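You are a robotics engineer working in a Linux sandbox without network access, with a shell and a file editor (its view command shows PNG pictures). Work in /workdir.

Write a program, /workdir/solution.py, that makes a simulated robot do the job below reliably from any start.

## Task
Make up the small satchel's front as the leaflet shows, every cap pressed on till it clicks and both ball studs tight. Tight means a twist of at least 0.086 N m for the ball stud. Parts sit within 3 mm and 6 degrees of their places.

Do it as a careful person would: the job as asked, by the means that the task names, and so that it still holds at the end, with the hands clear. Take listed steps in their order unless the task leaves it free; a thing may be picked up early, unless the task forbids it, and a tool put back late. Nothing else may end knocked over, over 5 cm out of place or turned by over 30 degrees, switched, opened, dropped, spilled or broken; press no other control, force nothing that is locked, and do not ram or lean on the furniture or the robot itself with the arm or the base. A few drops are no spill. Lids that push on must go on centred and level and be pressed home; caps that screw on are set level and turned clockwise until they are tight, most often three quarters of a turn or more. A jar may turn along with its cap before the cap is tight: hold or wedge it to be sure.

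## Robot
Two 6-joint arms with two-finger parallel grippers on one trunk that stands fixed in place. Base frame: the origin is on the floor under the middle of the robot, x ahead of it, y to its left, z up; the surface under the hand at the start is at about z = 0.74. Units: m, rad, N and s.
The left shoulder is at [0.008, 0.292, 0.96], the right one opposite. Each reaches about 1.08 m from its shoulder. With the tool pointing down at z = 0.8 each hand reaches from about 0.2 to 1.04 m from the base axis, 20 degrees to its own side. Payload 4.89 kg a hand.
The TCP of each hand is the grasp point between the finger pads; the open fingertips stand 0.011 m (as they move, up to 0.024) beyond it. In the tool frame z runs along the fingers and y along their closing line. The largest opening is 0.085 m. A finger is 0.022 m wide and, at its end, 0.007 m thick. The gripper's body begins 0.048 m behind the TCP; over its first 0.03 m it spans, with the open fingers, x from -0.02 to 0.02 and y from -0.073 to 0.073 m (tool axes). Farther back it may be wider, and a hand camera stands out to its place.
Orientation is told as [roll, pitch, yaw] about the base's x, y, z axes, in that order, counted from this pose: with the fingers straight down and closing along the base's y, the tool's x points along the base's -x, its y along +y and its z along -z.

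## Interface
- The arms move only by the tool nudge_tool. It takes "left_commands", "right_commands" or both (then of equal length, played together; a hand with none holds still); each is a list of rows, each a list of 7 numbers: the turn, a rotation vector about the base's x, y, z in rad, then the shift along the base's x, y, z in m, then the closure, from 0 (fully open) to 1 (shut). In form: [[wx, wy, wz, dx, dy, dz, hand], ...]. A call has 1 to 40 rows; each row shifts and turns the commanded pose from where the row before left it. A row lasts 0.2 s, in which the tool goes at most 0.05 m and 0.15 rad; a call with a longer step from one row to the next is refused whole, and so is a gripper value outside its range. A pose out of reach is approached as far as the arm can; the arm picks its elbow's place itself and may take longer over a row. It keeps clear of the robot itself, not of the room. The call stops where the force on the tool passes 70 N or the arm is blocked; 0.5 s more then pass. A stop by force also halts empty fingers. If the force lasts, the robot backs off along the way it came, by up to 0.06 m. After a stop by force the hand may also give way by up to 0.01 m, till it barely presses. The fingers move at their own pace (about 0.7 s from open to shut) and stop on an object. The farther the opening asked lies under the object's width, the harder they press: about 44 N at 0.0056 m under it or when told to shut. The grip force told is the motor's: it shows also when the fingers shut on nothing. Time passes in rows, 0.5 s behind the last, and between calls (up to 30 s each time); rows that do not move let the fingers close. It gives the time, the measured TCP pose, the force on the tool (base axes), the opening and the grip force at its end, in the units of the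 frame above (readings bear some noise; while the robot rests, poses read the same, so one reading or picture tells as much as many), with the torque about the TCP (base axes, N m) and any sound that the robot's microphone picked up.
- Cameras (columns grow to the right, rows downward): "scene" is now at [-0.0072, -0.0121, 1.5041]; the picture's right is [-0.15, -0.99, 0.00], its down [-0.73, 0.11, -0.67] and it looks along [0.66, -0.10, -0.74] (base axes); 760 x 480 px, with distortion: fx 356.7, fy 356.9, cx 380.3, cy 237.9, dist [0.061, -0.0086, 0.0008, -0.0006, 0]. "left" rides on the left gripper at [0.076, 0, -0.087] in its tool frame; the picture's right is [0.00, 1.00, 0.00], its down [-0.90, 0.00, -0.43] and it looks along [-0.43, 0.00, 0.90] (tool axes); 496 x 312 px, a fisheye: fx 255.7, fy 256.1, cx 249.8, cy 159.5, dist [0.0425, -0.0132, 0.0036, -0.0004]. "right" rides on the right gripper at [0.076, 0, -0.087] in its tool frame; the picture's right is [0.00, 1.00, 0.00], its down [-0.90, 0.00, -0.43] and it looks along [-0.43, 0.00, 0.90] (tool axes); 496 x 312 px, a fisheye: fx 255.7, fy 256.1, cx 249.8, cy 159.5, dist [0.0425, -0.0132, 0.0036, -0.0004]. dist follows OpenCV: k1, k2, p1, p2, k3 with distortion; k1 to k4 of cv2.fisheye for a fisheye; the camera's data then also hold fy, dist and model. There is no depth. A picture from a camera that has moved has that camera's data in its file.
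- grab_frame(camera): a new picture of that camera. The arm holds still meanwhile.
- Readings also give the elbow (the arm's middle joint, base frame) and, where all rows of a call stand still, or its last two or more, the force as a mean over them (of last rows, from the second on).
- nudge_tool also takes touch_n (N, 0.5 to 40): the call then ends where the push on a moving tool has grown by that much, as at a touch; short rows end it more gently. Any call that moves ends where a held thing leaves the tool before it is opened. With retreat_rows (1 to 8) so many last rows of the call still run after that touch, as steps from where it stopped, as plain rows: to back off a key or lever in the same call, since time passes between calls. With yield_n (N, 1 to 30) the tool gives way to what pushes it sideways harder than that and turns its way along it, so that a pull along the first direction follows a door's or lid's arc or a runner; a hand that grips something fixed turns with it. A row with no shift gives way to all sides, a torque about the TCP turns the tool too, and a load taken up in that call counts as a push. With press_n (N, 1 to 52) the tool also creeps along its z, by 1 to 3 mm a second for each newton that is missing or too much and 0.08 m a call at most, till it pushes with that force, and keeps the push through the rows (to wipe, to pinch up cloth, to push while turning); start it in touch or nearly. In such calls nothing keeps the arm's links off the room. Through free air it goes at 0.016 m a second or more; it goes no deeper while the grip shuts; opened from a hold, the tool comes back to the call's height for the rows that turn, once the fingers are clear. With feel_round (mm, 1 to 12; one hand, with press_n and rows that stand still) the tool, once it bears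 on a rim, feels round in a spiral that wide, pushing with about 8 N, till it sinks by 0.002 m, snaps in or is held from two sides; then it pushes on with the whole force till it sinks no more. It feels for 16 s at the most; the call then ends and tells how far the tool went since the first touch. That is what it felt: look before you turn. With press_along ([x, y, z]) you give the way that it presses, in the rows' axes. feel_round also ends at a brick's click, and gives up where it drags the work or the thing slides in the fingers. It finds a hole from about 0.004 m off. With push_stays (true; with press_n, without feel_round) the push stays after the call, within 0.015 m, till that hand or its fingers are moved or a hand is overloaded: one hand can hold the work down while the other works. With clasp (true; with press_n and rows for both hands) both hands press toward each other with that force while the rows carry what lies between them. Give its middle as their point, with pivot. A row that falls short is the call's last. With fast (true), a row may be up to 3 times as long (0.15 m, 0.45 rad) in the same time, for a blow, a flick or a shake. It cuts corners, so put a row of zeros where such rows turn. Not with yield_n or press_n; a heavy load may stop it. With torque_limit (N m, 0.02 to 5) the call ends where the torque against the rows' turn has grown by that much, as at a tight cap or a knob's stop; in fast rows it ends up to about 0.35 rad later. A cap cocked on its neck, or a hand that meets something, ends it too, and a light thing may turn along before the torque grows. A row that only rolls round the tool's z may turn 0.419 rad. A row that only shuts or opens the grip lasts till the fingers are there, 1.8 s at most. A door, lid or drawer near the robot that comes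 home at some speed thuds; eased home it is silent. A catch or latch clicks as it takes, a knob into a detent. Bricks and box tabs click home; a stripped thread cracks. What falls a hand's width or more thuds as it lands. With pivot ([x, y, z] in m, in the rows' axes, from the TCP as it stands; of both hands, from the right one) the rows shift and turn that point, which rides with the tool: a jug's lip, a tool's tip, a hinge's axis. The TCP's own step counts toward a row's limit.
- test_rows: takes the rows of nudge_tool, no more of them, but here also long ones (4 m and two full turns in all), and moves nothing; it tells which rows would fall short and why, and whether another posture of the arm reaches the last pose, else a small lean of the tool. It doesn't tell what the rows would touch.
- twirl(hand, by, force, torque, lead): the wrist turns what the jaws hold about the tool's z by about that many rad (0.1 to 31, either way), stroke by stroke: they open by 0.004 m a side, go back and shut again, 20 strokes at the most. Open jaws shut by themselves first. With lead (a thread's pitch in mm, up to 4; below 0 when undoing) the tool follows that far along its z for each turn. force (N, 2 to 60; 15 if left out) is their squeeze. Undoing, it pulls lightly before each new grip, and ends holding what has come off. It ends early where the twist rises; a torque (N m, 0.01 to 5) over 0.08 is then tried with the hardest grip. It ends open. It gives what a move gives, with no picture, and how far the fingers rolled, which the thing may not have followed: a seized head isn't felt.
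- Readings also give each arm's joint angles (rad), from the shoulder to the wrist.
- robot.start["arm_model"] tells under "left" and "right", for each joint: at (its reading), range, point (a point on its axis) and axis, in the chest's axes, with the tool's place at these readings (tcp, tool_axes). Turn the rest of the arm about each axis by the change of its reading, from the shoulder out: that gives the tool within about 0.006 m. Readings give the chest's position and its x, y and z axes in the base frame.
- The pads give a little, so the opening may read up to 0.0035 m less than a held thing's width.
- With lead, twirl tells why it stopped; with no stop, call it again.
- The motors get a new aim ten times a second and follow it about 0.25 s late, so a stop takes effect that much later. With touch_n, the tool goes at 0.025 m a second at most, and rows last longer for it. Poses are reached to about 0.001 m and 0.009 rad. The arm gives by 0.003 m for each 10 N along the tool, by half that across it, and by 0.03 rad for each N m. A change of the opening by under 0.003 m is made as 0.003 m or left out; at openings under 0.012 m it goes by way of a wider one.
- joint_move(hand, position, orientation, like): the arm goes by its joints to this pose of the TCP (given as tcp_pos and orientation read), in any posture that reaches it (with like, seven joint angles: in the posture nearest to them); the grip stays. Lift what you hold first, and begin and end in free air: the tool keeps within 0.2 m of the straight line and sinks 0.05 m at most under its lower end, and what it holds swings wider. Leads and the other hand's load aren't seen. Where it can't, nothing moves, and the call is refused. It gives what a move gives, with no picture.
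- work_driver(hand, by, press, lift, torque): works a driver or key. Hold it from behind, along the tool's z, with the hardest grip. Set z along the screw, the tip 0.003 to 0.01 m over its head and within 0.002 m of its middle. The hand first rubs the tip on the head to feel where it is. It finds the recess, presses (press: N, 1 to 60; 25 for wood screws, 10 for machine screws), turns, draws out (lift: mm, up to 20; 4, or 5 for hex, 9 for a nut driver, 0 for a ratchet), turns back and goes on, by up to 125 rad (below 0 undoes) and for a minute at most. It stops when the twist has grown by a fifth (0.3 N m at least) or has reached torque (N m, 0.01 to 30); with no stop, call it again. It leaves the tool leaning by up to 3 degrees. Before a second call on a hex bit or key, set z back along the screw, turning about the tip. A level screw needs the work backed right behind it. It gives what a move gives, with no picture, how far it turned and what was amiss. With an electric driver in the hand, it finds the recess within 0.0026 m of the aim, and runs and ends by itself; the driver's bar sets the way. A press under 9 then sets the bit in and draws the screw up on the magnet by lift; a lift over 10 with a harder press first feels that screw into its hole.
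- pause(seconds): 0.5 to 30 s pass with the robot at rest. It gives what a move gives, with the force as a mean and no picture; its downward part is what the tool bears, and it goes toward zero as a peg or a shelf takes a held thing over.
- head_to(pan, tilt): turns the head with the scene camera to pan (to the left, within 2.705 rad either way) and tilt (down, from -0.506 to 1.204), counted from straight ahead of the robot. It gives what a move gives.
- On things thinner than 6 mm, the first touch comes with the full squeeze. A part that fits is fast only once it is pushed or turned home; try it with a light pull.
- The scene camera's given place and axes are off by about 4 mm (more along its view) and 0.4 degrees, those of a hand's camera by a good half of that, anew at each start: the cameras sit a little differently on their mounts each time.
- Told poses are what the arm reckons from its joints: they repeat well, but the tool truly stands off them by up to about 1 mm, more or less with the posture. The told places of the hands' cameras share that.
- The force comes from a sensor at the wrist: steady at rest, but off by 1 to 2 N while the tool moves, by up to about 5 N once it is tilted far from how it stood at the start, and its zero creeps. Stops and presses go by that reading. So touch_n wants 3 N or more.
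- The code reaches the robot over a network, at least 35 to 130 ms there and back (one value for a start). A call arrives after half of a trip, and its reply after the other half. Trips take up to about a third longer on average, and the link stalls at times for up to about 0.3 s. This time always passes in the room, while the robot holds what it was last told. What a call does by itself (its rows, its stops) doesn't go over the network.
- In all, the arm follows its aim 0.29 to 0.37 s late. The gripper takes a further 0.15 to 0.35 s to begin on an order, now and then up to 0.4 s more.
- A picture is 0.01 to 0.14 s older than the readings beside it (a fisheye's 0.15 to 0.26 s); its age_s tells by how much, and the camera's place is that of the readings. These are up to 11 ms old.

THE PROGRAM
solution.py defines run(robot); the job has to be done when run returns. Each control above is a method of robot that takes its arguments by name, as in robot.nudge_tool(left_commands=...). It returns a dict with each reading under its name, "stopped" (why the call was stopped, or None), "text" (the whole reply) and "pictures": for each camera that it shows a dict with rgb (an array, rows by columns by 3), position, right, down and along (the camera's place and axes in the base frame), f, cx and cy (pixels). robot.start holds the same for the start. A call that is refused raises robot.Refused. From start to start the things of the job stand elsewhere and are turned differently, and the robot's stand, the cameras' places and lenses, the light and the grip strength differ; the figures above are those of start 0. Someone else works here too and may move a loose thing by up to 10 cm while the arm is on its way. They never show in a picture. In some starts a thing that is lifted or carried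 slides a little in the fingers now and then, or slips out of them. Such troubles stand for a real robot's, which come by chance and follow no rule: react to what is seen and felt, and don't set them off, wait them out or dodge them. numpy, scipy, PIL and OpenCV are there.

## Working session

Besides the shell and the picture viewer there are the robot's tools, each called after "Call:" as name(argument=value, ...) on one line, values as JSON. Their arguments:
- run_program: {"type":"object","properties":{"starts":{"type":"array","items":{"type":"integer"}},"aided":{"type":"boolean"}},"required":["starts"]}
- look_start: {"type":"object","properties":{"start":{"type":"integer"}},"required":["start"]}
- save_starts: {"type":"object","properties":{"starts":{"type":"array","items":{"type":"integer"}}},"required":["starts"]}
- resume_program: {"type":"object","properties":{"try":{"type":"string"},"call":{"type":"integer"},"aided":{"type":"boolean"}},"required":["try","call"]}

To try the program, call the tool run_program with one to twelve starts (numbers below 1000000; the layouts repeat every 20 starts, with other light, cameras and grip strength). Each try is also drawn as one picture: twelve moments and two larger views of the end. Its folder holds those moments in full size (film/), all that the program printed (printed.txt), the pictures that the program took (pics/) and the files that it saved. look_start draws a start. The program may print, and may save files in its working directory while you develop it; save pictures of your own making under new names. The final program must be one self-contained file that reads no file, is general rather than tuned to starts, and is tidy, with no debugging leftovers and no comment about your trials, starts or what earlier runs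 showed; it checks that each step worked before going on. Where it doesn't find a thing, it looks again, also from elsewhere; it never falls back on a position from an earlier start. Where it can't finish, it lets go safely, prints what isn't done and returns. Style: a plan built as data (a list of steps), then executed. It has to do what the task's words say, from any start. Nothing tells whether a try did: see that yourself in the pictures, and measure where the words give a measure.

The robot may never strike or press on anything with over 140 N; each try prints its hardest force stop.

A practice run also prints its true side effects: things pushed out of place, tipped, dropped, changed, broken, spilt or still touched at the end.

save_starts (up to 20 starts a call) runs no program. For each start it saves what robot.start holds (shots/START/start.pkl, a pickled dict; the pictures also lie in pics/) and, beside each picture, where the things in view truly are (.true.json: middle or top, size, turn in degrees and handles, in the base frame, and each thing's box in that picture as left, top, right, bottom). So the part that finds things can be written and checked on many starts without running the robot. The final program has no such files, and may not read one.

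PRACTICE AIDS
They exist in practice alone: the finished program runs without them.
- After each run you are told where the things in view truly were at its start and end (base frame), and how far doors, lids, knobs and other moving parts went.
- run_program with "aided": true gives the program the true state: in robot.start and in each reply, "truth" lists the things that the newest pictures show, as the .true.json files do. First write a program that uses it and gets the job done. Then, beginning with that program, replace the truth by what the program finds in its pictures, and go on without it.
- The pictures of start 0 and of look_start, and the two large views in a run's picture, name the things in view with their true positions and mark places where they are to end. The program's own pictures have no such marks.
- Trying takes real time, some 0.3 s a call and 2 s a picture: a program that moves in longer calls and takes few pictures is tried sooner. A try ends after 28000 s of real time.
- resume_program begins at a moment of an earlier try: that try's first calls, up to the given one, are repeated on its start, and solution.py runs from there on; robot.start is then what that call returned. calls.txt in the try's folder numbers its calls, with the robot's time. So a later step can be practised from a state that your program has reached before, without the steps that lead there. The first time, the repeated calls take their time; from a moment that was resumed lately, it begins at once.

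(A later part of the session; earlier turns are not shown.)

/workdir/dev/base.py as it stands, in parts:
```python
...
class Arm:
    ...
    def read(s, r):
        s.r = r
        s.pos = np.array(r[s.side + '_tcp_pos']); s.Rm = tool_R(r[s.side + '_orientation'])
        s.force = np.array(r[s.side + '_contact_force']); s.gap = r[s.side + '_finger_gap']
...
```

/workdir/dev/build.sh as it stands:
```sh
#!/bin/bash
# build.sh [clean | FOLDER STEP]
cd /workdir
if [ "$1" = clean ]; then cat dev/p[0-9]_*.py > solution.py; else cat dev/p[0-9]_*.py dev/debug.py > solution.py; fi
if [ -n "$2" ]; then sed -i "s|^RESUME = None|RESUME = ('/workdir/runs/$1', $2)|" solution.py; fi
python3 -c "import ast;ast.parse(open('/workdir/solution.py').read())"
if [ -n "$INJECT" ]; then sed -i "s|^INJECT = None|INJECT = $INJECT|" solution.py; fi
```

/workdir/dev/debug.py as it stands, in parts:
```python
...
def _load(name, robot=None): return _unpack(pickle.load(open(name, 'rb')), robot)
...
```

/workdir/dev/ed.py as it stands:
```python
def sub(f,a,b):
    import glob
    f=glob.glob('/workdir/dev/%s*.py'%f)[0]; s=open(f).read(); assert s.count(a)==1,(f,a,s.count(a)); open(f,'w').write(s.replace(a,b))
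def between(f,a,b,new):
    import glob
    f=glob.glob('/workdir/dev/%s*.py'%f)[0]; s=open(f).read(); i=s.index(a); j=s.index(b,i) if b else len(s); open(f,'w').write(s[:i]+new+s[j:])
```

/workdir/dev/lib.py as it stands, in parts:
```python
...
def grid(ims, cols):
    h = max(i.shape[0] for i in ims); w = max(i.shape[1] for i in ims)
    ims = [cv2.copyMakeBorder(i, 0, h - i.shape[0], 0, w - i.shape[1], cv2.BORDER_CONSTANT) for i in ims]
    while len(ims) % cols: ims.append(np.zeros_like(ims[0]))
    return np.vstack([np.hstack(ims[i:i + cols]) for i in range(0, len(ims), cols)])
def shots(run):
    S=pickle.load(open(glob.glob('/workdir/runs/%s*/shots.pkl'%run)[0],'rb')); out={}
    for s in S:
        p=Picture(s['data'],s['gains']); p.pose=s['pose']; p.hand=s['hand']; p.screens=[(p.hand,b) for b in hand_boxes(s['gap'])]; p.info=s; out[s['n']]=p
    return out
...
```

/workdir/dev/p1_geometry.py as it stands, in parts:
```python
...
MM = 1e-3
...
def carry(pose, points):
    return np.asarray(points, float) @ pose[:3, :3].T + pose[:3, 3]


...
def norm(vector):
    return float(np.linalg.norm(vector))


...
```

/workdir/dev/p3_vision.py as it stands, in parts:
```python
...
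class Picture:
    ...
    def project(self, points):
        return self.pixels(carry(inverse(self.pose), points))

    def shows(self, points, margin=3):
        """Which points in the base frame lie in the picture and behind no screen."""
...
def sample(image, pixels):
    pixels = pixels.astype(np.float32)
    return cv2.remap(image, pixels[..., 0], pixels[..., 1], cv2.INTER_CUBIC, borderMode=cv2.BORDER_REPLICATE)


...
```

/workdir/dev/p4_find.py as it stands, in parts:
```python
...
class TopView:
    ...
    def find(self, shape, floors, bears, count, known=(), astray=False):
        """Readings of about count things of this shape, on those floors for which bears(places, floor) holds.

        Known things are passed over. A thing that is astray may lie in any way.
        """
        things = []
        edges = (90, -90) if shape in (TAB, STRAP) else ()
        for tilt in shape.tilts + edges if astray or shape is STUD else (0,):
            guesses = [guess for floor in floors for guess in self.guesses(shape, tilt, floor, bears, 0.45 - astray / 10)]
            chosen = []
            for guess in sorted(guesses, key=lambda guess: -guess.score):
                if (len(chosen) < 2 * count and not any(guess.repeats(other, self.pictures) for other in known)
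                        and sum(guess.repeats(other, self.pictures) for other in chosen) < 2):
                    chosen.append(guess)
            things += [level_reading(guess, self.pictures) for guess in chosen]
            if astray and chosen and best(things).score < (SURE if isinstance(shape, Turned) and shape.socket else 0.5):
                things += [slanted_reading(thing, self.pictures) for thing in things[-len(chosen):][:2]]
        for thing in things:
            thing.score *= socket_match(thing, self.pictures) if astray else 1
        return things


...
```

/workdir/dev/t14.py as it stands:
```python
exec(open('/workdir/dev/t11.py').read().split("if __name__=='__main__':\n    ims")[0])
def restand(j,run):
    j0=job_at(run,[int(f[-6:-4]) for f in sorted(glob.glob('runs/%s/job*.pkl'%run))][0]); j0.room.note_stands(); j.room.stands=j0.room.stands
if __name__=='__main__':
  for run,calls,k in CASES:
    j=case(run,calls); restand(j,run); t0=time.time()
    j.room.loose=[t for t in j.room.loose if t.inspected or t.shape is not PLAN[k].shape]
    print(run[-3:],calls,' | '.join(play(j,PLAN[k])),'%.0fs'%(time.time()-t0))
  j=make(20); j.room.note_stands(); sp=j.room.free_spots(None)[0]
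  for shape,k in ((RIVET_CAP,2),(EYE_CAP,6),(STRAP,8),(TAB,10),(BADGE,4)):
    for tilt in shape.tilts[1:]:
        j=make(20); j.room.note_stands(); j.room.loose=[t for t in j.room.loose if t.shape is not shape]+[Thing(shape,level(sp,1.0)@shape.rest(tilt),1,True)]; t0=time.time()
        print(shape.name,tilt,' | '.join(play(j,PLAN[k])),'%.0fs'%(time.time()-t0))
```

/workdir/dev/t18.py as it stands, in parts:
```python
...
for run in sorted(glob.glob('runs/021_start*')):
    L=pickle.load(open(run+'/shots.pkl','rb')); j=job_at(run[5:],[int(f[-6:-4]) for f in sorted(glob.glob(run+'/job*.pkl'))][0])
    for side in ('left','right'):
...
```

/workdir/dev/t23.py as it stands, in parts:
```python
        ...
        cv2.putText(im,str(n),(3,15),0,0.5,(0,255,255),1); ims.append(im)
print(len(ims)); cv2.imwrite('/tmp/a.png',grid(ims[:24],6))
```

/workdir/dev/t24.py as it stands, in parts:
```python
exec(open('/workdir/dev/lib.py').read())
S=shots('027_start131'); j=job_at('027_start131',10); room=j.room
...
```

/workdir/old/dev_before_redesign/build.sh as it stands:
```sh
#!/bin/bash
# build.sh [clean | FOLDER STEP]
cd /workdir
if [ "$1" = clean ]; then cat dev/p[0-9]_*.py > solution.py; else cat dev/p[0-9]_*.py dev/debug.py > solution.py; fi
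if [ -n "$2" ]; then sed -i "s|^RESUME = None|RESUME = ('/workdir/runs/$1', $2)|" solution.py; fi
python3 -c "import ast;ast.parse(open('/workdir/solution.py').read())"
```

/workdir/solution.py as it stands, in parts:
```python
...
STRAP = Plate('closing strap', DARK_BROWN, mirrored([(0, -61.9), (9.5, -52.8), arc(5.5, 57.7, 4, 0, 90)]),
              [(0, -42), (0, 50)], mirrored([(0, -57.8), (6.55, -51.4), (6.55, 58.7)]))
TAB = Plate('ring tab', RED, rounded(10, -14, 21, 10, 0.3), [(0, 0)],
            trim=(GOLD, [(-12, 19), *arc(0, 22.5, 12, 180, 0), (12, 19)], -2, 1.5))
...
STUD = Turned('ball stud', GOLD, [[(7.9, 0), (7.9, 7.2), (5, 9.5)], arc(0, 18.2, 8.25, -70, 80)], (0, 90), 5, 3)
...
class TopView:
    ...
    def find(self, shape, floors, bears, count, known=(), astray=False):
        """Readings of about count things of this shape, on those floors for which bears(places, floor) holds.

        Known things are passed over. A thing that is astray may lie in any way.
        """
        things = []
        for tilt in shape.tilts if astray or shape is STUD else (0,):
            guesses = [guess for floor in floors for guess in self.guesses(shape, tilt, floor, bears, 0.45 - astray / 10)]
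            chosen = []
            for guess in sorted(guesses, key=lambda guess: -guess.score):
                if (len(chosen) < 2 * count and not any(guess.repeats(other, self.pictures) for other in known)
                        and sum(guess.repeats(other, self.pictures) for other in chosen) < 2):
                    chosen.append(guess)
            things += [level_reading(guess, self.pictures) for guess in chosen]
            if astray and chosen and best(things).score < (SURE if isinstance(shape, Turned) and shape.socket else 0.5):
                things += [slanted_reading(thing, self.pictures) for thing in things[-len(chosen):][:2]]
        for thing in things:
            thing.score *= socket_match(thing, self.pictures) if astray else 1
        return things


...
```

```bash
cd /workdir; export OMP_NUM_THREADS=1 OPENBLAS_NUM_THREADS=1; cat > /tmp/e.py <<'EOF'
exec(open('/workdir/dev/ed.py').read())
sub('p4','''        edges = (90, -90) if shape in (TAB, STRAP) else ()
        for tilt in shape.tilts + edges if astray or shape is STUD else (0,):
''','''        for tilt in shape.tilts if astray or shape is STUD else (0,):
''')
EOF
python3 /tmp/e.py; timeout 300 python3 -u dev/t14.py 2>&1 | cut -c1-230; timeout 200 python3 -u dev/t7.py 20 23 31 37 2>&1 | cut -c1-250 | tail -20; python3 -m pyflakes solution.py 2>/dev/null | head -0; dev/build.sh
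```

```text
101 65 cat l c2.5 l0 y94>-12 0s
101 134 nose r c3.4 l0 y75>3 1s
102 119 silv r c2.2 l0 y-60>-0 1s
103 69 ringD l c35.0 l-45 y-133>-120 STAGE(t68 part 67 drop 8) | ring l c2.2 l0 y-30>2 1s
105 150 clos r c11.0 l0 y11>-0 STAGE(t0 part 0 drop 1) | eyeS r c17.2 l0 y101>75 STAGE(t75 part 15 drop 3) | eye r c0.0 l0 y6>-3 5s
107 68 ring r c3.4 l0 y88>90 0s
108 150 rive r c24.2 l0 y-90>0 STAGE(t0 part 27 drop 0) | rive r c0.0 l0 y-0>0 10s
109 68 cat l c5.2 l0 y85>87 0s
109 85 cat l c0.8 l0 y-21>-3 0s
rivet cap 90 riveS l c15.6 l-15 y-123>-105 STAGE(t68 part 7 drop 8) | rive l c0.0 l0 y-0>3 3s
rivet cap 180 riveD l c30.3 l68 y57>-0 STAGE(t48 part 64 drop 8) | riveS l c17.5 l15 y-0>-0 STAGE(t48 part 27 drop 5) | rive l c0.0 l0 y-0>3 15s
eye cap 90 eyeS l c15.9 l0 y-123>-105 STAGE(t75 part 15 drop 3) | eye l c0.0 l0 y-0>3 3s
eye cap 180 eyeD l c30.4 l68 y57>-0 STAGE(t48 part 64 drop 9) | eyeS l c18.2 l15 y-0>-0 STAGE(t48 part 27 drop 8) | eye l c0.0 l0 y-0>3 15s
closing strap 180 closD l c29.4 l-45 y-33>30 STAGE(t84 part 51 drop 0) | clos l c1.1 l0 y30>3 5s
ring tab 180 ringD l c30.7 l-48 y-33>60 STAGE(t68 part 64 drop 1) | ring l c2.3 l0 y60>3 5s
cat badge 180 catD l c30.1 l-48 y57>-105 STAGE(t75 part 57 drop 0) | cat l c0.8 l0 y-15>3 6s
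20 22s ring r c7.0 l-30 y-14>3 | ballS r c29.4 l0 y45>-0 STAGE(t0 part 90 drop 0) | ballS r c13.8 l38 y-0>0 STAGE(t52 part 0 drop 0)
23 27s ball r c12.0 l-6 y-60>-0 STAGE(t6 part 0 drop 0)
31 30s nose r c5.4 l-20 y-45>-6 | ballS r c27.8 l0 y-19>-0 STAGE(t0 part 90 drop 0) | ballS r c11.8 l-15 y-0>90 STAGE(t75 part 0 drop 0) | ballS r c30.3 l0 y-86>-0 STAGE(t0 part 90 drop 0) | ballS r c11.8 l-15 y-0>90 STAGE(t75 part 0 drop 0)
37 20s ring l c6.5 l-30 y-4>2 | ballS r c12.0 l-15 y-53>90 STAGE(t75 part 0 drop 0) | ballS r c15.5 l38 y61>-0 STAGE(t52 part 0 drop 0)
```

Call:
run_program(starts=[46,47,48,49,50,51,52,53,54,55,56,57])

```text
start 46: the program ran to its end; ended at 1119 s after 454 calls; force stops 0; side effects: none; picture: runs/029_start46/film.png
truly, at the start (base frame, m): small satchel middle [0.635, -0.145, 0.77], turned -99.0 degrees; pocket panel middle [0.561, 0.174, 0.759], turned -106.0 degrees; flap panel middle [0.647, 0.149, 0.759], turned -106.0 degrees; cat badge middle [0.746, 0.122, 0.759], turned -106.0 degrees; closing strap middle [0.543, -0.365, 0.759], turned -66.0 degrees; ring tab middle [0.769, 0.196, 0.759], turned -106.0 degrees; silver concho middle [0.622, -0.437, 0.757], turned -66.0 degrees; closing strap middle [0.563, -0.41, 0.759], turned -66.0 degrees; ring tab middle [0.727, 0.046, 0.759], turned -106.0 degrees; silver concho middle [0.64, -0.478, 0.757], turned -66.0 degrees; ball stud middle [0.663, -0.418, 0.768], turned -66.0 degrees; ball stud middle [0.7, -0.466, 0.756], turned -156.0 degrees; rivet cap middle [0.498, -0.491, 0.758], turned -66.0 degrees; rivet cap middle [0.517, -0.532, 0.758], turned -66.0 degrees; rivet cap middle [0.535, -0.573, 0.758], turned -66.0 degrees; rivet cap middle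 [0.54, -0.473, 0.758], turned -66.0 degrees
truly, at the end (base frame, m): small satchel middle [0.636, -0.145, 0.77], turned -99.0 degrees; pocket panel middle [0.58, -0.135, 0.784], turned -99.0 degrees; flap panel middle [0.66, -0.148, 0.784], turned -99.0 degrees; cat badge middle [0.663, -0.15, 0.788], turned -100.0 degrees; closing strap middle [0.609, -0.194, 0.788], turned -99.0 degrees; ring tab middle [0.664, -0.24, 0.788], turned -99.0 degrees; silver concho middle [0.568, -0.188, 0.792], turned -17.0 degrees; closing strap middle [0.626, -0.088, 0.788], turned -99.0 degrees; ring tab middle [0.693, -0.064, 0.788], turned -99.0 degrees; silver concho middle [0.584, -0.081, 0.792], turned -3.0 degrees; ball stud middle [0.584, -0.081, 0.807], turned -78.0 degrees; ball stud middle [0.567, -0.188, 0.807], turned -137.0 degrees; rivet cap middle [0.59, -0.047, 0.79], turned -61.0 degrees; rivet cap middle [0.658, -0.203, 0.794], turned -77.0 degrees; rivet cap middle [0.561, -0.222, 0.79], turned -61.0 degrees; rivet cap middle [0.675, -0.096, 0.794], turned -76.0 degrees

start 47: the program ran to its end; ended at 1436 s after 582 calls; force stops 0; side effects: none; picture: runs/029_start47/film.png
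truly, at the start (base frame, m): small satchel middle [0.72, -0.034, 0.77], turned -90.0 degrees; pocket panel middle [0.549, 0.247, 0.759], turned -99.0 degrees; flap panel middle [0.638, 0.232, 0.759], turned -99.0 degrees; cat badge middle [0.739, 0.216, 0.759], turned -99.0 degrees; closing strap middle [0.714, -0.258, 0.759], turned -92.0 degrees; ring tab middle [0.754, 0.292, 0.759], turned -99.0 degrees; silver concho middle [0.755, -0.356, 0.757], turned -92.0 degrees; closing strap middle [0.713, -0.307, 0.759], turned -92.0 degrees; ring tab middle [0.729, 0.138, 0.759], turned -99.0 degrees; silver concho middle [0.753, -0.401, 0.757], turned -92.0 degrees; ball stud middle [0.811, -0.347, 0.756], turned 83.0 degrees; ball stud middle [0.798, -0.402, 0.768], turned -92.0 degrees; rivet cap middle [0.62, -0.352, 0.758], turned -92.0 degrees; rivet cap middle [0.619, -0.397, 0.758], turned -92.0 degrees; rivet cap middle [0.617, -0.442, 0.758], turned -92.0 degrees; rivet cap middle [0.665, -0.353, 0.758], turned -92.0 degrees
truly, at the end (base frame, m): small satchel middle [0.721, -0.035, 0.77], turned -90.0 degrees; pocket panel middle [0.664, -0.035, 0.784], turned -90.0 degrees; flap panel middle [0.745, -0.035, 0.784], turned -90.0 degrees; cat badge middle [0.747, -0.035, 0.788], turned -90.0 degrees; closing strap middle [0.702, -0.089, 0.788], turned -90.0 degrees; ring tab middle [0.763, -0.123, 0.788], turned -90.0 degrees; silver concho middle [0.66, 0.019, 0.792], turned 13.0 degrees; closing strap middle [0.703, 0.019, 0.788], turned -90.0 degrees; ring tab middle [0.765, 0.054, 0.788], turned -91.0 degrees; silver concho middle [0.659, -0.088, 0.792], turned -120.0 degrees; ball stud middle [0.659, -0.088, 0.807], turned 78.0 degrees;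 ball stud middle [0.66, 0.02, 0.807], turned -155.0 degrees; rivet cap middle [0.66, 0.055, 0.79], turned -92.0 degrees; rivet cap middle [0.752, 0.019, 0.794], turned -26.0 degrees; rivet cap middle [0.751, -0.124, 0.794], turned -32.0 degrees; rivet cap middle [0.659, -0.123, 0.79], turned -98.0 degrees
the ball stud does not go over its posts; trying again

start 48: the program ran to its end; ended at 1569 s after 676 calls; force stops 0; side effects: none; picture: runs/029_start48/film.png
truly, at the start (base frame, m): small satchel middle [0.596, -0.062, 0.77], turned -90.0 degrees; pocket panel middle [0.475, 0.202, 0.759], turned -74.0 degrees; flap panel middle [0.562, 0.228, 0.759], turned -74.0 degrees; cat badge middle [0.66, 0.256, 0.759], turned -74.0 degrees; closing strap middle [0.645, -0.243, 0.759], turned -96.0 degrees; ring tab middle [0.64, 0.332, 0.759], turned -74.0 degrees; silver concho middle [0.678, -0.344, 0.757], turned -96.0 degrees; closing strap middle [0.64, -0.292, 0.759], turned -96.0 degrees; ring tab middle [0.684, 0.182, 0.759], turned -74.0 degrees; silver concho middle [0.673, -0.389, 0.757], turned -96.0 degrees; ball stud middle [0.723, -0.349, 0.768], turned -96.0 degrees; ball stud middle [0.718, -0.394, 0.768], turned -96.0 degrees; rivet cap middle [0.544, -0.33, 0.758], turned -96.0 degrees; rivet cap middle [0.539, -0.375, 0.758], turned -96.0 degrees; rivet cap middle [0.534, -0.42, 0.758], turned -96.0 degrees; rivet cap middle [0.589, -0.335, 0.758], turned -96.0 degrees
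truly, at the end (base frame, m): small satchel middle [0.596, -0.063, 0.77], turned -90.0 degrees; pocket panel middle [0.539, -0.064, 0.784], turned -90.0 degrees; flap panel middle [0.62, -0.064, 0.784], turned -90.0 degrees; cat badge middle [0.624, -0.063, 0.788], turned -90.0 degrees; closing strap middle [0.576, -0.01, 0.788], turned -90.0 degrees; ring tab middle [0.639, -0.151, 0.788], turned -90.0 degrees; silver concho middle [0.535, -0.01, 0.792], turned -141.0 degrees; closing strap middle [0.578, -0.117, 0.788], turned -90.0 degrees; ring tab middle [0.638, 0.026, 0.788], turned -90.0 degrees; silver concho middle [0.535, -0.117, 0.792], turned -38.0 degrees; ball stud middle [0.534, -0.009, 0.807], turned -117.0 degrees; ball stud middle [0.535, -0.117, 0.807], turned -162.0 degrees; rivet cap middle [0.534, 0.026, 0.79], turned -157.0 degrees; rivet cap middle [0.627, -0.117, 0.794], turned -98.0 degrees; rivet cap middle [0.626, 0.026, 0.794], turned -155.0 degrees; rivet cap middle [0.626, -0.009, 0.794], turned -99.0 degrees
a part slipped from the right hand; trying again
a part slipped from the right hand; trying again
a part slipped from the right hand; trying again
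a part slipped from the right hand; trying again
the fingers did not get round the ring tab; trying again
a part slipped from the right hand; trying again

start 49: the program ran to its end; ended at 1639 s after 623 calls; force stops 0; side effects: none; picture: runs/029_start49/film.png
truly, at the start (base frame, m): small satchel middle [0.673, -0.038, 0.77], turned -93.0 degrees; pocket panel middle [0.557, 0.26, 0.759], turned -97.0 degrees; flap panel middle [0.646, 0.248, 0.759], turned -97.0 degrees; cat badge middle [0.747, 0.236, 0.759], turned -97.0 degrees; closing strap middle [0.743, -0.254, 0.759], turned -90.0 degrees; ring tab middle [0.76, 0.313, 0.759], turned -97.0 degrees; silver concho middle [0.786, -0.351, 0.757], turned -90.0 degrees; closing strap middle [0.743, -0.303, 0.759], turned -90.0 degrees; ring tab middle [0.74, 0.158, 0.759], turned -97.0 degrees; silver concho middle [0.786, -0.396, 0.757], turned -90.0 degrees; ball stud middle [0.815, -0.335, 0.756], turned 117.0 degrees; ball stud middle [0.831, -0.397, 0.768], turned -90.0 degrees; rivet cap middle [0.651, -0.35, 0.758], turned -90.0 degrees; rivet cap middle [0.651, -0.395, 0.758], turned -90.0 degrees; rivet cap middle [0.65, -0.44, 0.758], turned -90.0 degrees; rivet cap middle [0.696, -0.351, 0.758], turned -90.0 degrees
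truly, at the end (base frame, m): small satchel middle [0.673, -0.039, 0.77], turned -94.0 degrees; pocket panel middle [0.617, -0.035, 0.784], turned -94.0 degrees; flap panel middle [0.698, -0.039, 0.784], turned -94.0 degrees; cat badge middle [0.7, -0.039, 0.788], turned -94.0 degrees; closing strap middle [0.651, -0.09, 0.788], turned -94.0 degrees; ring tab middle [0.709, -0.129, 0.788], turned -94.0 degrees; silver concho middle [0.616, 0.018, 0.792], turned -140.0 degrees; closing strap middle [0.659, 0.016, 0.788], turned -94.0 degrees; ring tab middle [0.722, 0.048, 0.788], turned -93.0 degrees; silver concho middle [0.608, -0.088, 0.792], turned -41.0 degrees; ball stud middle [0.616, 0.019, 0.807], turned 81.0 degrees; ball stud middle [0.609, -0.089, 0.807], turned -10.0 degrees; rivet cap middle [0.607, -0.124, 0.79], turned -94.0 degrees; rivet cap middle [0.701, -0.094, 0.794], turned -139.0 degrees; rivet cap middle [0.709, 0.049, 0.795], turned -19.0 degrees; rivet cap middle [0.618, 0.054, 0.79], turned -94.0 degrees
the ball stud does not get tight; trying again

start 50: the program ran to its end; ended at 1424 s after 645 calls; force stops 0; side effects: none; picture: runs/029_start50/film.png
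truly, at the start (base frame, m): small satchel middle [0.653, -0.038, 0.77], turned -91.0 degrees; pocket panel middle [0.558, 0.238, 0.759], turned -83.0 degrees; flap panel middle [0.648, 0.248, 0.759], turned -83.0 degrees; cat badge middle [0.749, 0.26, 0.759], turned -83.0 degrees; closing strap middle [0.717, -0.22, 0.759], turned -103.0 degrees; ring tab middle [0.743, 0.338, 0.759], turned -83.0 degrees; silver concho middle [0.737, -0.324, 0.757], turned -103.0 degrees; closing strap middle [0.706, -0.268, 0.759], turned -103.0 degrees; ring tab middle [0.761, 0.183, 0.759], turned -83.0 degrees; silver concho middle [0.727, -0.368, 0.757], turned -103.0 degrees; ball stud middle [0.781, -0.335, 0.768], turned -103.0 degrees; ball stud middle [0.771, -0.378, 0.768], turned -103.0 degrees; rivet cap middle [0.606, -0.294, 0.758], turned -103.0 degrees; rivet cap middle [0.596, -0.338, 0.758], turned -103.0 degrees; rivet cap middle [0.585, -0.381, 0.758], turned -103.0 degrees; rivet cap middle [0.65, -0.304, 0.758], turned -103.0 degrees
truly, at the end (base frame, m): small satchel middle [0.649, -0.04, 0.77], turned -91.0 degrees; pocket panel middle [0.593, -0.038, 0.784], turned -91.0 degrees; flap panel middle [0.673, -0.041, 0.784], turned -91.0 degrees; cat badge middle [0.677, -0.041, 0.788], turned -91.0 degrees; closing strap middle [0.632, 0.014, 0.788], turned -91.0 degrees; ring tab middle [0.694, 0.048, 0.788], turned -92.0 degrees; silver concho middle [0.59, 0.015, 0.792], turned -74.0 degrees; closing strap middle [0.63, -0.093, 0.788], turned -91.0 degrees; ring tab middle [0.691, -0.129, 0.788], turned -91.0 degrees; silver concho middle [0.588, -0.093, 0.792], turned -105.0 degrees; ball stud middle [0.589, 0.015, 0.807], turned -135.0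 degrees; ball stud middle [0.587, -0.093, 0.807], turned -104.0 degrees; rivet cap middle [0.681, 0.013, 0.794], turned -106.0 degrees; rivet cap middle [0.586, -0.128, 0.79], turned -105.0 degrees; rivet cap middle [0.682, 0.048, 0.794], turned -106.0 degrees; rivet cap middle [0.679, -0.095, 0.794], turned -107.0 degrees
the cat badge does not go over its posts; trying again
the cat badge does not go over its posts; trying again
the cat badge does not go over its posts; trying again
the cat badge does not go over its posts; trying again
the cat badge does not go over its posts; trying again

start 51: the program ran to its end; ended at 1396 s after 539 calls; force stops 0; side effects: none; picture: runs/029_start51/film.png
truly, at the start (base frame, m): small satchel middle [0.743, -0.048, 0.77], turned -96.0 degrees; pocket panel middle [0.651, 0.221, 0.759], turned -88.0 degrees; flap panel middle [0.741, 0.225, 0.759], turned -88.0 degrees; cat badge middle [0.844, 0.229, 0.759], turned -88.0 degrees; closing strap middle [0.692, -0.269, 0.759], turned -70.0 degrees; ring tab middle [0.843, 0.307, 0.759], turned -88.0 degrees; silver concho middle [0.765, -0.345, 0.757], turned -70.0 degrees; closing strap middle [0.708, -0.315, 0.759], turned -70.0 degrees; ring tab middle [0.849, 0.151, 0.759], turned -88.0 degrees; silver concho middle [0.78, -0.388, 0.757], turned -70.0 degrees; ball stud middle [0.824, -0.337, 0.756], turned -171.0 degrees; ball stud middle [0.841, -0.368, 0.756], turned 65.0 degrees; rivet cap middle [0.638, -0.391, 0.758], turned -70.0 degrees; rivet cap middle [0.653, -0.433, 0.758], turned -70.0 degrees; rivet cap middle [0.668, -0.475, 0.758], turned -70.0 degrees; rivet cap middle [0.681, -0.376, 0.758], turned -70.0 degrees
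truly, at the end (base frame, m): small satchel middle [0.743, -0.048, 0.77], turned -97.0 degrees; pocket panel middle [0.687, -0.041, 0.784], turned -97.0 degrees; flap panel middle [0.767, -0.05, 0.784], turned -97.0 degrees; cat badge middle [0.771, -0.051, 0.788], turned -97.0 degrees; closing strap middle [0.73, 0.007, 0.788], turned -96.0 degrees; ring tab middle [0.776, -0.141, 0.788], turned -97.0 degrees; silver concho middle [0.689, 0.013, 0.792], turned -47.0 degrees; closing strap middle [0.718, -0.099, 0.788], turned -97.0 degrees; ring tab middle [0.796, 0.035, 0.788], turned -99.0 degrees; silver concho middle [0.675, -0.094, 0.792], turned -14.0 degrees; ball stud middle [0.676, -0.095, 0.807], turned 130.0 degrees; ball stud middle [0.688, 0.012, 0.807], turned 69.0 degrees; rivet cap middle [0.672, -0.13, 0.79], turned -75.0 degrees; rivet cap middle [0.767, -0.106, 0.794], turned -137.0 degrees; rivet cap middle [0.763, -0.14, 0.794], turned 29.0 degrees; rivet cap middle [0.692, 0.047, 0.79], turned -76.0 degrees
the fingers did not get round the ball stud; trying again

start 52: the program ran to its end; ended at 1142 s after 474 calls; force stops 0; side effects: none; picture: runs/029_start52/film.png
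truly, at the start (base frame, m): small satchel middle [0.713, -0.054, 0.77], turned -88.0 degrees; pocket panel middle [0.633, 0.208, 0.759], turned -73.0 degrees; flap panel middle [0.719, 0.234, 0.759], turned -73.0 degrees; cat badge middle [0.817, 0.264, 0.759], turned -73.0 degrees; closing strap middle [0.796, -0.23, 0.759], turned -93.0 degrees; ring tab middle [0.797, 0.339, 0.759], turned -73.0 degrees; silver concho middle [0.834, -0.329, 0.757], turned -93.0 degrees; closing strap middle [0.793, -0.279, 0.759], turned -93.0 degrees; ring tab middle [0.842, 0.19, 0.759], turned -73.0 degrees; silver concho middle [0.832, -0.374, 0.757], turned -93.0 degrees; ball stud middle [0.879, -0.332, 0.768], turned -93.0 degrees; ball stud middle [0.876, -0.377, 0.768], turned -93.0 degrees; rivet cap middle [0.699, -0.322, 0.758], turned -93.0 degrees; rivet cap middle [0.697, -0.367, 0.758], turned -93.0 degrees; rivet cap middle [0.694, -0.412, 0.758], turned -93.0 degrees; rivet cap middle [0.744, -0.324, 0.758], turned -93.0 degrees
truly, at the end (base frame, m): small satchel middle [0.716, -0.054, 0.77], turned -89.0 degrees; pocket panel middle [0.659, -0.055, 0.784], turned -89.0 degrees; flap panel middle [0.741, -0.055, 0.784], turned -89.0 degrees; cat badge middle [0.743, -0.055, 0.788], turned -89.0 degrees; closing strap middle [0.697, -0.001, 0.788], turned -88.0 degrees; ring tab middle [0.761, -0.143, 0.788], turned -89.0 degrees; silver concho middle [0.654, -0.002, 0.792], turned -21.0 degrees; closing strap middle [0.699, -0.109, 0.788], turned -88.0 degrees; ring tab middle [0.757, 0.036, 0.788], turned -88.0 degrees; silver concho middle [0.656, -0.109, 0.792], turned -31.0 degrees; ball stud middle [0.653, -0.002, 0.807], turned -103.0 degrees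; ball stud middle [0.656, -0.11, 0.807], turned -177.0 degrees; rivet cap middle [0.657, -0.145, 0.79], turned -92.0 degrees; rivet cap middle [0.745, 0.0, 0.794], turned -92.0 degrees; rivet cap middle [0.749, -0.143, 0.794], turned -170.0 degrees; rivet cap middle [0.653, 0.033, 0.79], turned -92.0 degrees

start 53: the program ran to its end; ended at 1494 s after 553 calls; force stops 0; side effects: none; picture: runs/029_start53/film.png
truly, at the start (base frame, m): small satchel middle [0.76, -0.036, 0.77], turned 1.0 degrees; pocket panel middle [0.715, 0.213, 0.759], turned -86.0 degrees; flap panel middle [0.805, 0.22, 0.759], turned -86.0 degrees; cat badge middle [0.907, 0.228, 0.759], turned -86.0 degrees; closing strap middle [0.734, -0.244, 0.759], turned -60.0 degrees; ring tab middle [0.903, 0.306, 0.759], turned -86.0 degrees; silver concho middle [0.82, -0.305, 0.757], turned -60.0 degrees; closing strap middle [0.759, -0.286, 0.759], turned -60.0 degrees; ring tab middle [0.915, 0.151, 0.759], turned -86.0 degrees; silver concho middle [0.843, -0.344, 0.757], turned -60.0 degrees; ball stud middle [0.84, -0.272, 0.756], turned 118.0 degrees; ball stud middle [0.864, -0.326, 0.756], turned -155.0 degrees; rivet cap middle [0.704, -0.374, 0.758], turned -60.0 degrees; rivet cap middle [0.726, -0.412, 0.758], turned -60.0 degrees; rivet cap middle [0.749, -0.451, 0.758], turned -60.0 degrees; rivet cap middle [0.743, -0.351, 0.758], turned -60.0 degrees
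truly, at the end (base frame, m): small satchel middle [0.76, -0.037, 0.77], turned 1.0 degrees; pocket panel middle [0.761, -0.093, 0.784], turned 1.0 degrees; flap panel middle [0.758, -0.013, 0.784], turned 1.0 degrees; cat badge middle [0.759, -0.009, 0.788], turned 1.0 degrees; closing strap middle [0.813, -0.055, 0.788], turned 1.0 degrees; ring tab middle [0.67, 0.006, 0.788], turned 0.0 degrees; closing strap middle [0.705, -0.055, 0.788], turned 1.0 degrees; ring tab middle [0.848, 0.008, 0.788], turned 0.0 degrees; ball stud middle [0.706, -0.098, 0.807], turned 79.0 degrees; ball stud middle [0.814, -0.097, 0.807], turned 90.0 degrees; rivet cap middle [0.849, -0.097, 0.79], turned -89.0 degrees; rivet cap middle [0.671, -0.099, 0.79], turned -66.0 degrees; eye cap middle [0.774, -0.004, 0.794], turned -49.0 degrees; eye cap middle [0.744, -0.004, 0.794], turned -155.0 degrees; nose cap middle [0.76, -0.027, 0.794], turned -114.0 degrees; duster middle [0.636, 0.517, 0.761], its own corners [[0.588, 0.613, 0.741], [0.62, 0.513, 0.741], [0.753, 0.457, 0.758], [0.573, 0.527, 0.741]], 22% lying open
the right arm fell short of its goal; trying again

start 54: the program ran to its end; ended at 1119 s after 452 calls; force stops 0; side effects: none; picture: runs/029_start54/film.png
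truly, at the start (base frame, m): small satchel middle [0.633, -0.155, 0.77], turned -92.0 degrees; pocket panel middle [0.52, 0.113, 0.759], turned -88.0 degrees; flap panel middle [0.61, 0.115, 0.759], turned -88.0 degrees; cat badge middle [0.712, 0.118, 0.759], turned -88.0 degrees; closing strap middle [0.577, -0.356, 0.759], turned -106.0 degrees; ring tab middle [0.712, 0.196, 0.759], turned -88.0 degrees; silver concho middle [0.592, -0.461, 0.757], turned -106.0 degrees; closing strap middle [0.564, -0.403, 0.759], turned -106.0 degrees; ring tab middle [0.717, 0.04, 0.759], turned -88.0 degrees; silver concho middle [0.58, -0.504, 0.757], turned -106.0 degrees; ball stud middle [0.636, -0.473, 0.768], turned -106.0 degrees; ball stud middle [0.623, -0.516, 0.768], turned -106.0 degrees; rivet cap middle [0.462, -0.424, 0.758], turned -106.0 degrees; rivet cap middle [0.45, -0.467, 0.758], turned -106.0 degrees; rivet cap middle [0.438, -0.51, 0.758], turned -106.0 degrees; rivet cap middle [0.506, -0.436, 0.758], turned -106.0 degrees
truly, at the end (base frame, m): small satchel middle [0.632, -0.156, 0.77], turned -92.0 degrees; pocket panel middle [0.576, -0.154, 0.784], turned -92.0 degrees; flap panel middle [0.656, -0.155, 0.784], turned -92.0 degrees; cat badge middle [0.659, -0.155, 0.788], turned -92.0 degrees; closing strap middle [0.615, -0.102, 0.788], turned -91.0 degrees; ring tab middle [0.673, -0.246, 0.788], turned -91.0 degrees; silver concho middle [0.573, -0.1, 0.792], turned -138.0 degrees; closing strap middle [0.613, -0.209, 0.788], turned -92.0 degrees; ring tab middle [0.678, -0.068, 0.788], turned -92.0 degrees; silver concho middle [0.57, -0.208, 0.792], turned -116.0 degrees; ball stud middle [0.57, -0.208, 0.807], turned -130.0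 degrees; ball stud middle [0.573, -0.1, 0.807], turned -141.0 degrees; rivet cap middle [0.665, -0.102, 0.794], turned -114.0 degrees; rivet cap middle [0.666, -0.067, 0.794], turned -113.0 degrees; rivet cap middle [0.574, -0.065, 0.79], turned -114.0 degrees; rivet cap middle [0.661, -0.245, 0.794], turned -113.0 degrees

start 55: the program ran to its end; ended at 1179 s after 448 calls; force stops 0; side effects: none; picture: runs/029_start55/film.png
truly, at the start (base frame, m): small satchel middle [0.758, -0.042, 0.77], turned -87.0 degrees; pocket panel middle [0.572, 0.253, 0.759], turned -103.0 degrees; flap panel middle [0.659, 0.232, 0.759], turned -103.0 degrees; cat badge middle [0.759, 0.209, 0.759], turned -103.0 degrees; closing strap middle [0.706, -0.237, 0.759], turned -88.0 degrees; ring tab middle [0.779, 0.284, 0.759], turned -103.0 degrees; silver concho middle [0.752, -0.333, 0.757], turned -88.0 degrees; closing strap middle [0.708, -0.286, 0.759], turned -88.0 degrees; ring tab middle [0.743, 0.132, 0.759], turned -103.0 degrees; silver concho middle [0.754, -0.378, 0.757], turned -88.0 degrees; ball stud middle [0.797, -0.331, 0.768], turned -88.0 degrees; ball stud middle [0.799, -0.376, 0.768], turned -88.0 degrees; rivet cap middle [0.618, -0.337, 0.758], turned -88.0 degrees; rivet cap middle [0.619, -0.382, 0.758], turned -88.0 degrees; rivet cap middle [0.621, -0.427, 0.758], turned -88.0 degrees; rivet cap middle [0.663, -0.336, 0.758], turned -88.0 degrees
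truly, at the end (base frame, m): small satchel middle [0.759, -0.042, 0.77], turned -87.0 degrees; pocket panel middle [0.702, -0.046, 0.784], turned -87.0 degrees; flap panel middle [0.783, -0.04, 0.784], turned -88.0 degrees; cat badge middle [0.785, -0.041, 0.788], turned -87.0 degrees; closing strap middle [0.743, -0.097, 0.788], turned -87.0 degrees; ring tab middle [0.805, -0.128, 0.788], turned -88.0 degrees; silver concho middle [0.695, 0.009, 0.792], turned 170.0 degrees; closing strap middle [0.738, 0.01, 0.788], turned -87.0 degrees; ring tab middle [0.798, 0.049, 0.788], turned -88.0 degrees; silver concho middle [0.701, -0.1, 0.792], turned -85.0 degrees; ball stud middle [0.695, 0.009, 0.807], turned -103.0 degrees; ball stud middle [0.7, -0.099, 0.807], turned -99.0 degrees; rivet cap middle [0.693, 0.044, 0.79], turned -85.0 degrees; rivet cap middle [0.702, -0.134, 0.79], turned -85.0 degrees; eye cap middle [0.792, -0.056, 0.794], turned -130.0 degrees; eye cap middle [0.791, -0.026, 0.794], turned -85.0 degrees

start 56: the program ran to its end; ended at 1350 s after 527 calls; force stops 0; side effects: none; picture: runs/029_start56/film.png
truly, at the start (base frame, m): small satchel middle [0.737, -0.153, 0.77], turned -94.0 degrees; pocket panel middle [0.643, 0.105, 0.759], turned -79.0 degrees; flap panel middle [0.731, 0.122, 0.759], turned -79.0 degrees; cat badge middle [0.832, 0.143, 0.759], turned -79.0 degrees; closing strap middle [0.714, -0.366, 0.759], turned -82.0 degrees; ring tab middle [0.819, 0.22, 0.759], turned -79.0 degrees; silver concho middle [0.771, -0.456, 0.757], turned -82.0 degrees; closing strap middle [0.721, -0.414, 0.759], turned -82.0 degrees; ring tab middle [0.85, 0.067, 0.759], turned -79.0 degrees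; silver concho middle [0.777, -0.5, 0.757], turned -82.0 degrees; ball stud middle [0.815, -0.449, 0.768], turned -82.0 degrees; ball stud middle [0.798, -0.491, 0.756], turned -134.0 degrees; rivet cap middle [0.637, -0.474, 0.758], turned -82.0 degrees; rivet cap middle [0.643, -0.519, 0.758], turned -82.0 degrees; rivet cap middle [0.649, -0.563, 0.758], turned -82.0 degrees; rivet cap middle [0.681, -0.468, 0.758], turned -82.0 degrees
truly, at the end (base frame, m): small satchel middle [0.737, -0.152, 0.77], turned -94.0 degrees; pocket panel middle [0.681, -0.148, 0.784], turned -94.0 degrees; flap panel middle [0.762, -0.153, 0.784], turned -94.0 degrees; cat badge middle [0.765, -0.153, 0.788], turned -94.0 degrees; closing strap middle [0.714, -0.204, 0.788], turned -95.0 degrees; ring tab middle [0.774, -0.243, 0.788], turned -94.0 degrees; closing strap middle [0.722, -0.096, 0.788], turned -95.0 degrees; ring tab middle [0.787, -0.067, 0.788], turned -95.0 degrees; silver concho middle [0.672, -0.201, 0.792], turned -43.0 degrees; ball stud middle [0.68, -0.093, 0.807], turned -106.0 degrees; ball stud middle [0.672, -0.201, 0.807], turned 179.0 degrees; rivet cap middle [0.67, -0.236, 0.79], turned -84.0 degrees; rivet cap middle [0.764, -0.208, 0.794], turned -38.0 degrees; rivet cap middle [0.761, -0.243, 0.794], turned -26.0 degrees; rivet cap middle [0.683, -0.058, 0.79], turned -84.0 degrees; rivet cap middle [0.772, -0.1, 0.794], turned -83.0 degrees
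a part slipped from the right hand; trying again
the ring tab is not in the fingers as it was; trying again
a part slipped from the left hand; trying again

start 57: the program ran to its end; ended at 1307 s after 460 calls; force stops 0; side effects: none; picture: runs/029_start57/film.png
truly, at the start (base frame, m): small satchel middle [0.806, -0.052, 0.77], turned -88.0 degrees; pocket panel middle [0.687, 0.237, 0.759], turned -93.0 degrees; flap panel middle [0.777, 0.231, 0.759], turned -93.0 degrees; cat badge middle [0.879, 0.226, 0.759], turned -93.0 degrees; closing strap middle [0.697, -0.25, 0.759], turned -96.0 degrees; ring tab middle [0.886, 0.303, 0.759], turned -93.0 degrees; silver concho middle [0.73, -0.351, 0.757], turned -96.0 degrees; closing strap middle [0.692, -0.299, 0.759], turned -96.0 degrees; ring tab middle [0.877, 0.148, 0.759], turned -93.0 degrees; silver concho middle [0.726, -0.396, 0.757], turned -96.0 degrees; ball stud middle [0.798, -0.36, 0.756], turned -36.0 degrees; ball stud middle [0.784, -0.42, 0.756], turned 32.0 degrees; rivet cap middle [0.596, -0.338, 0.758], turned -96.0 degrees; rivet cap middle [0.592, -0.383, 0.758], turned -96.0 degrees; rivet cap middle [0.587, -0.427, 0.758], turned -96.0 degrees; rivet cap middle [0.641, -0.342, 0.758], turned -96.0 degrees
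truly, at the end (base frame, m): small satchel middle [0.806, -0.053, 0.77], turned -89.0 degrees; pocket panel middle [0.749, -0.055, 0.784], turned -89.0 degrees; flap panel middle [0.83, -0.053, 0.784], turned -89.0 degrees; cat badge middle [0.832, -0.053, 0.788], turned -89.0 degrees; closing strap middle [0.786, 0.0, 0.788], turned -89.0 degrees; ring tab middle [0.847, 0.036, 0.788], turned -89.0 degrees; silver concho middle [0.744, 0.0, 0.792], turned -140.0 degrees; closing strap middle [0.788, -0.107, 0.788], turned -89.0 degrees; ring tab middle [0.849, -0.142, 0.788], turned -89.0 degrees; silver concho middle [0.747, -0.108, 0.792], turned -79.0 degrees; ball stud middle [0.746, -0.108, 0.807], turned -176.0 degrees; ball stud middle [0.743, 0.0, 0.807], turned 93.0 degrees; rivet cap middle [0.743, 0.035, 0.79], turned -95.0 degrees; rivet cap middle [0.747, -0.143, 0.79], turned -95.0 degrees; rivet cap middle [0.835, 0.037, 0.794], turned -49.0 degrees; rivet cap middle [0.838, -0.106, 0.794], turned -95.0 degrees
```

```bash
cd /workdir; cat > dev/chk.sh <<'EOF'
#!/bin/bash
for d in /workdir/runs/$1_start*; do
  echo "$(basename $d) snaps $(grep -c "heard.*snap" $d/log.txt) thuds $(grep -c "heard.*thud" $d/log.txt) crack $(grep -c "heard.*crack" $d/log.txt) troubles $(grep -c "trying again" $d/printed.txt) $(grep END $d/log.txt | sed 's/.*END//') | $(grep "> twirl" $d/log.txt | sed -e 's/.*twirl \[\] //' -e 's/.*at about \([0-9.]*\) N m.*/slip\1/' -e 's/^the twist.*/T/' -e 's/^ *{.*/-/' | tr '\n' ' ' | cut -c1-120)"
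done
EOF
chmod +x dev/chk.sh; dev/chk.sh 029; grep "> twirl" runs/029_start46/log.txt | cut -c1-250; cat runs/029_start46/printed.txt; ls runs/029_start46/film
```

```text
029_start46 snaps 9 thuds 0 crack 0 troubles 0  cpu 144 real 2360 | - - - T T - - - T T 
029_start47 snaps 9 thuds 0 crack 0 troubles 1  cpu 178 real 2907 | - - - T T - - - T T 
029_start48 snaps 9 thuds 1 crack 0 troubles 6  cpu 257 real 2970 | - - - T T - - - T T 
029_start49 snaps 9 thuds 0 crack 0 troubles 1  cpu 240 real 3219 | the jaws are shut, and hold nothing {'fingers rolled': 0.0, 'strokes': 0} the jaws are shut, and hold nothing {'fingers 
029_start50 snaps 9 thuds 0 crack 0 troubles 5  cpu 146 real 2796 | - - - T T - - - T T 
029_start51 snaps 9 thuds 0 crack 0 troubles 1  cpu 222 real 2758 | - - - T T - - - T T 
029_start52 snaps 9 thuds 0 crack 0 troubles 0  cpu 126 real 2440 | - - - T T - - - T T 
029_start53 snaps 9 thuds 0 crack 0 troubles 1  cpu 170 real 2934 | - - - T T - - - T T 
029_start54 snaps 9 thuds 0 crack 0 troubles 0  cpu 115 real 2385 | - - - T T - - - T T 
029_start55 snaps 9 thuds 0 crack 0 troubles 0  cpu 131 real 2423 | - - - T T - - - T T 
029_start56 snaps 9 thuds 0 crack 0 troubles 3  cpu 173 real 2643 | - - - T T - - - T T 
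029_start57 snaps 9 thuds 0 crack 0 troubles 0  cpu 151 real 2737 | - - - T T - - - T T 
[ 371  717.5 p79]      > twirl []  {'fingers rolled': 12.008, 'strokes': 5}
[ 374  765.0 p79]      > twirl []  {'fingers rolled': 12.008, 'strokes': 5}
[ 381  817.7 p79]      > twirl []  {'fingers rolled': 12.008, 'strokes': 5}
[ 383  838.7 p79]      > twirl [] the twist at the wrist rose to the torque asked for {'fingers rolled': 0.646, 'strokes': 2}
[ 385  851.8 p79]      > twirl [] the twist at the wrist rose to the torque asked for {'fingers rolled': 0.017, 'strokes': 2}
[ 431  966.6 p86]      > twirl []  {'fingers rolled': 12.008, 'strokes': 5}
[ 434 1014.0 p86]      > twirl []  {'fingers rolled': 12.008, 'strokes': 5}
[ 437 1061.8 p86]      > twirl []  {'fingers rolled': 12.008, 'strokes': 5}
[ 439 1083.2 p86]      > twirl [] the twist at the wrist rose to the torque asked for {'fingers rolled': 0.908, 'strokes': 2}
[ 443 1099.8 p86]      > twirl [] the twist at the wrist rose to the torque asked for {'fingers rolled': 0.017, 'strokes': 2}
00_0s.png
01_18s.png
02_119s.png
03_152s.png
04_193s.png
05_241s.png
06_335s.png
07_419s.png
08_522s.png
09_644s.png
10_967s.png
11_1119s.png
```

```bash
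cd /workdir; export OMP_NUM_THREADS=1; cat > dev/ends.py <<'EOF'
exec(open('/workdir/dev/lib.py').read())
# rectified top views of the satchel from the last pictures of each try
ims=[]
for d in sorted(glob.glob('/workdir/runs/%s_start*'%sys.argv[1])):
    run=os.path.basename(d); S=shots(run); k=sorted(glob.glob(d+'/job*.pkl'))[-1]; sat=_load(k).room.satchel
    g=np.stack(np.meshgrid(np.arange(-125,125,.55),np.arange(115,-90,-.55)),-1)*MM; pts=carry(sat,np.dstack([g,np.full(g.shape[:2],0.008)]))
    ps=list(S.values())[-4:]; best_=np.zeros(g.shape[:2]); im=np.zeros((*g.shape[:2],3),np.float32)
    for p in ps:
        w=p.shows(pts)/np.linalg.norm(pts-p.pose[:3,3],axis=-1); m=w>best_; im[m]=sample(p.rgb,p.project(pts))[m]; best_=np.maximum(w,best_)
    im=(np.clip(im[...,::-1],0,1)*255).astype(np.uint8).copy(); cv2.putText(im,run,(3,16),0,0.6,(0,255,255),2); ims.append(im)
cv2.imwrite('/tmp/a.png',grid(ims,4))
EOF
python3 dev/ends.py 029
```

```text
(no output)
```

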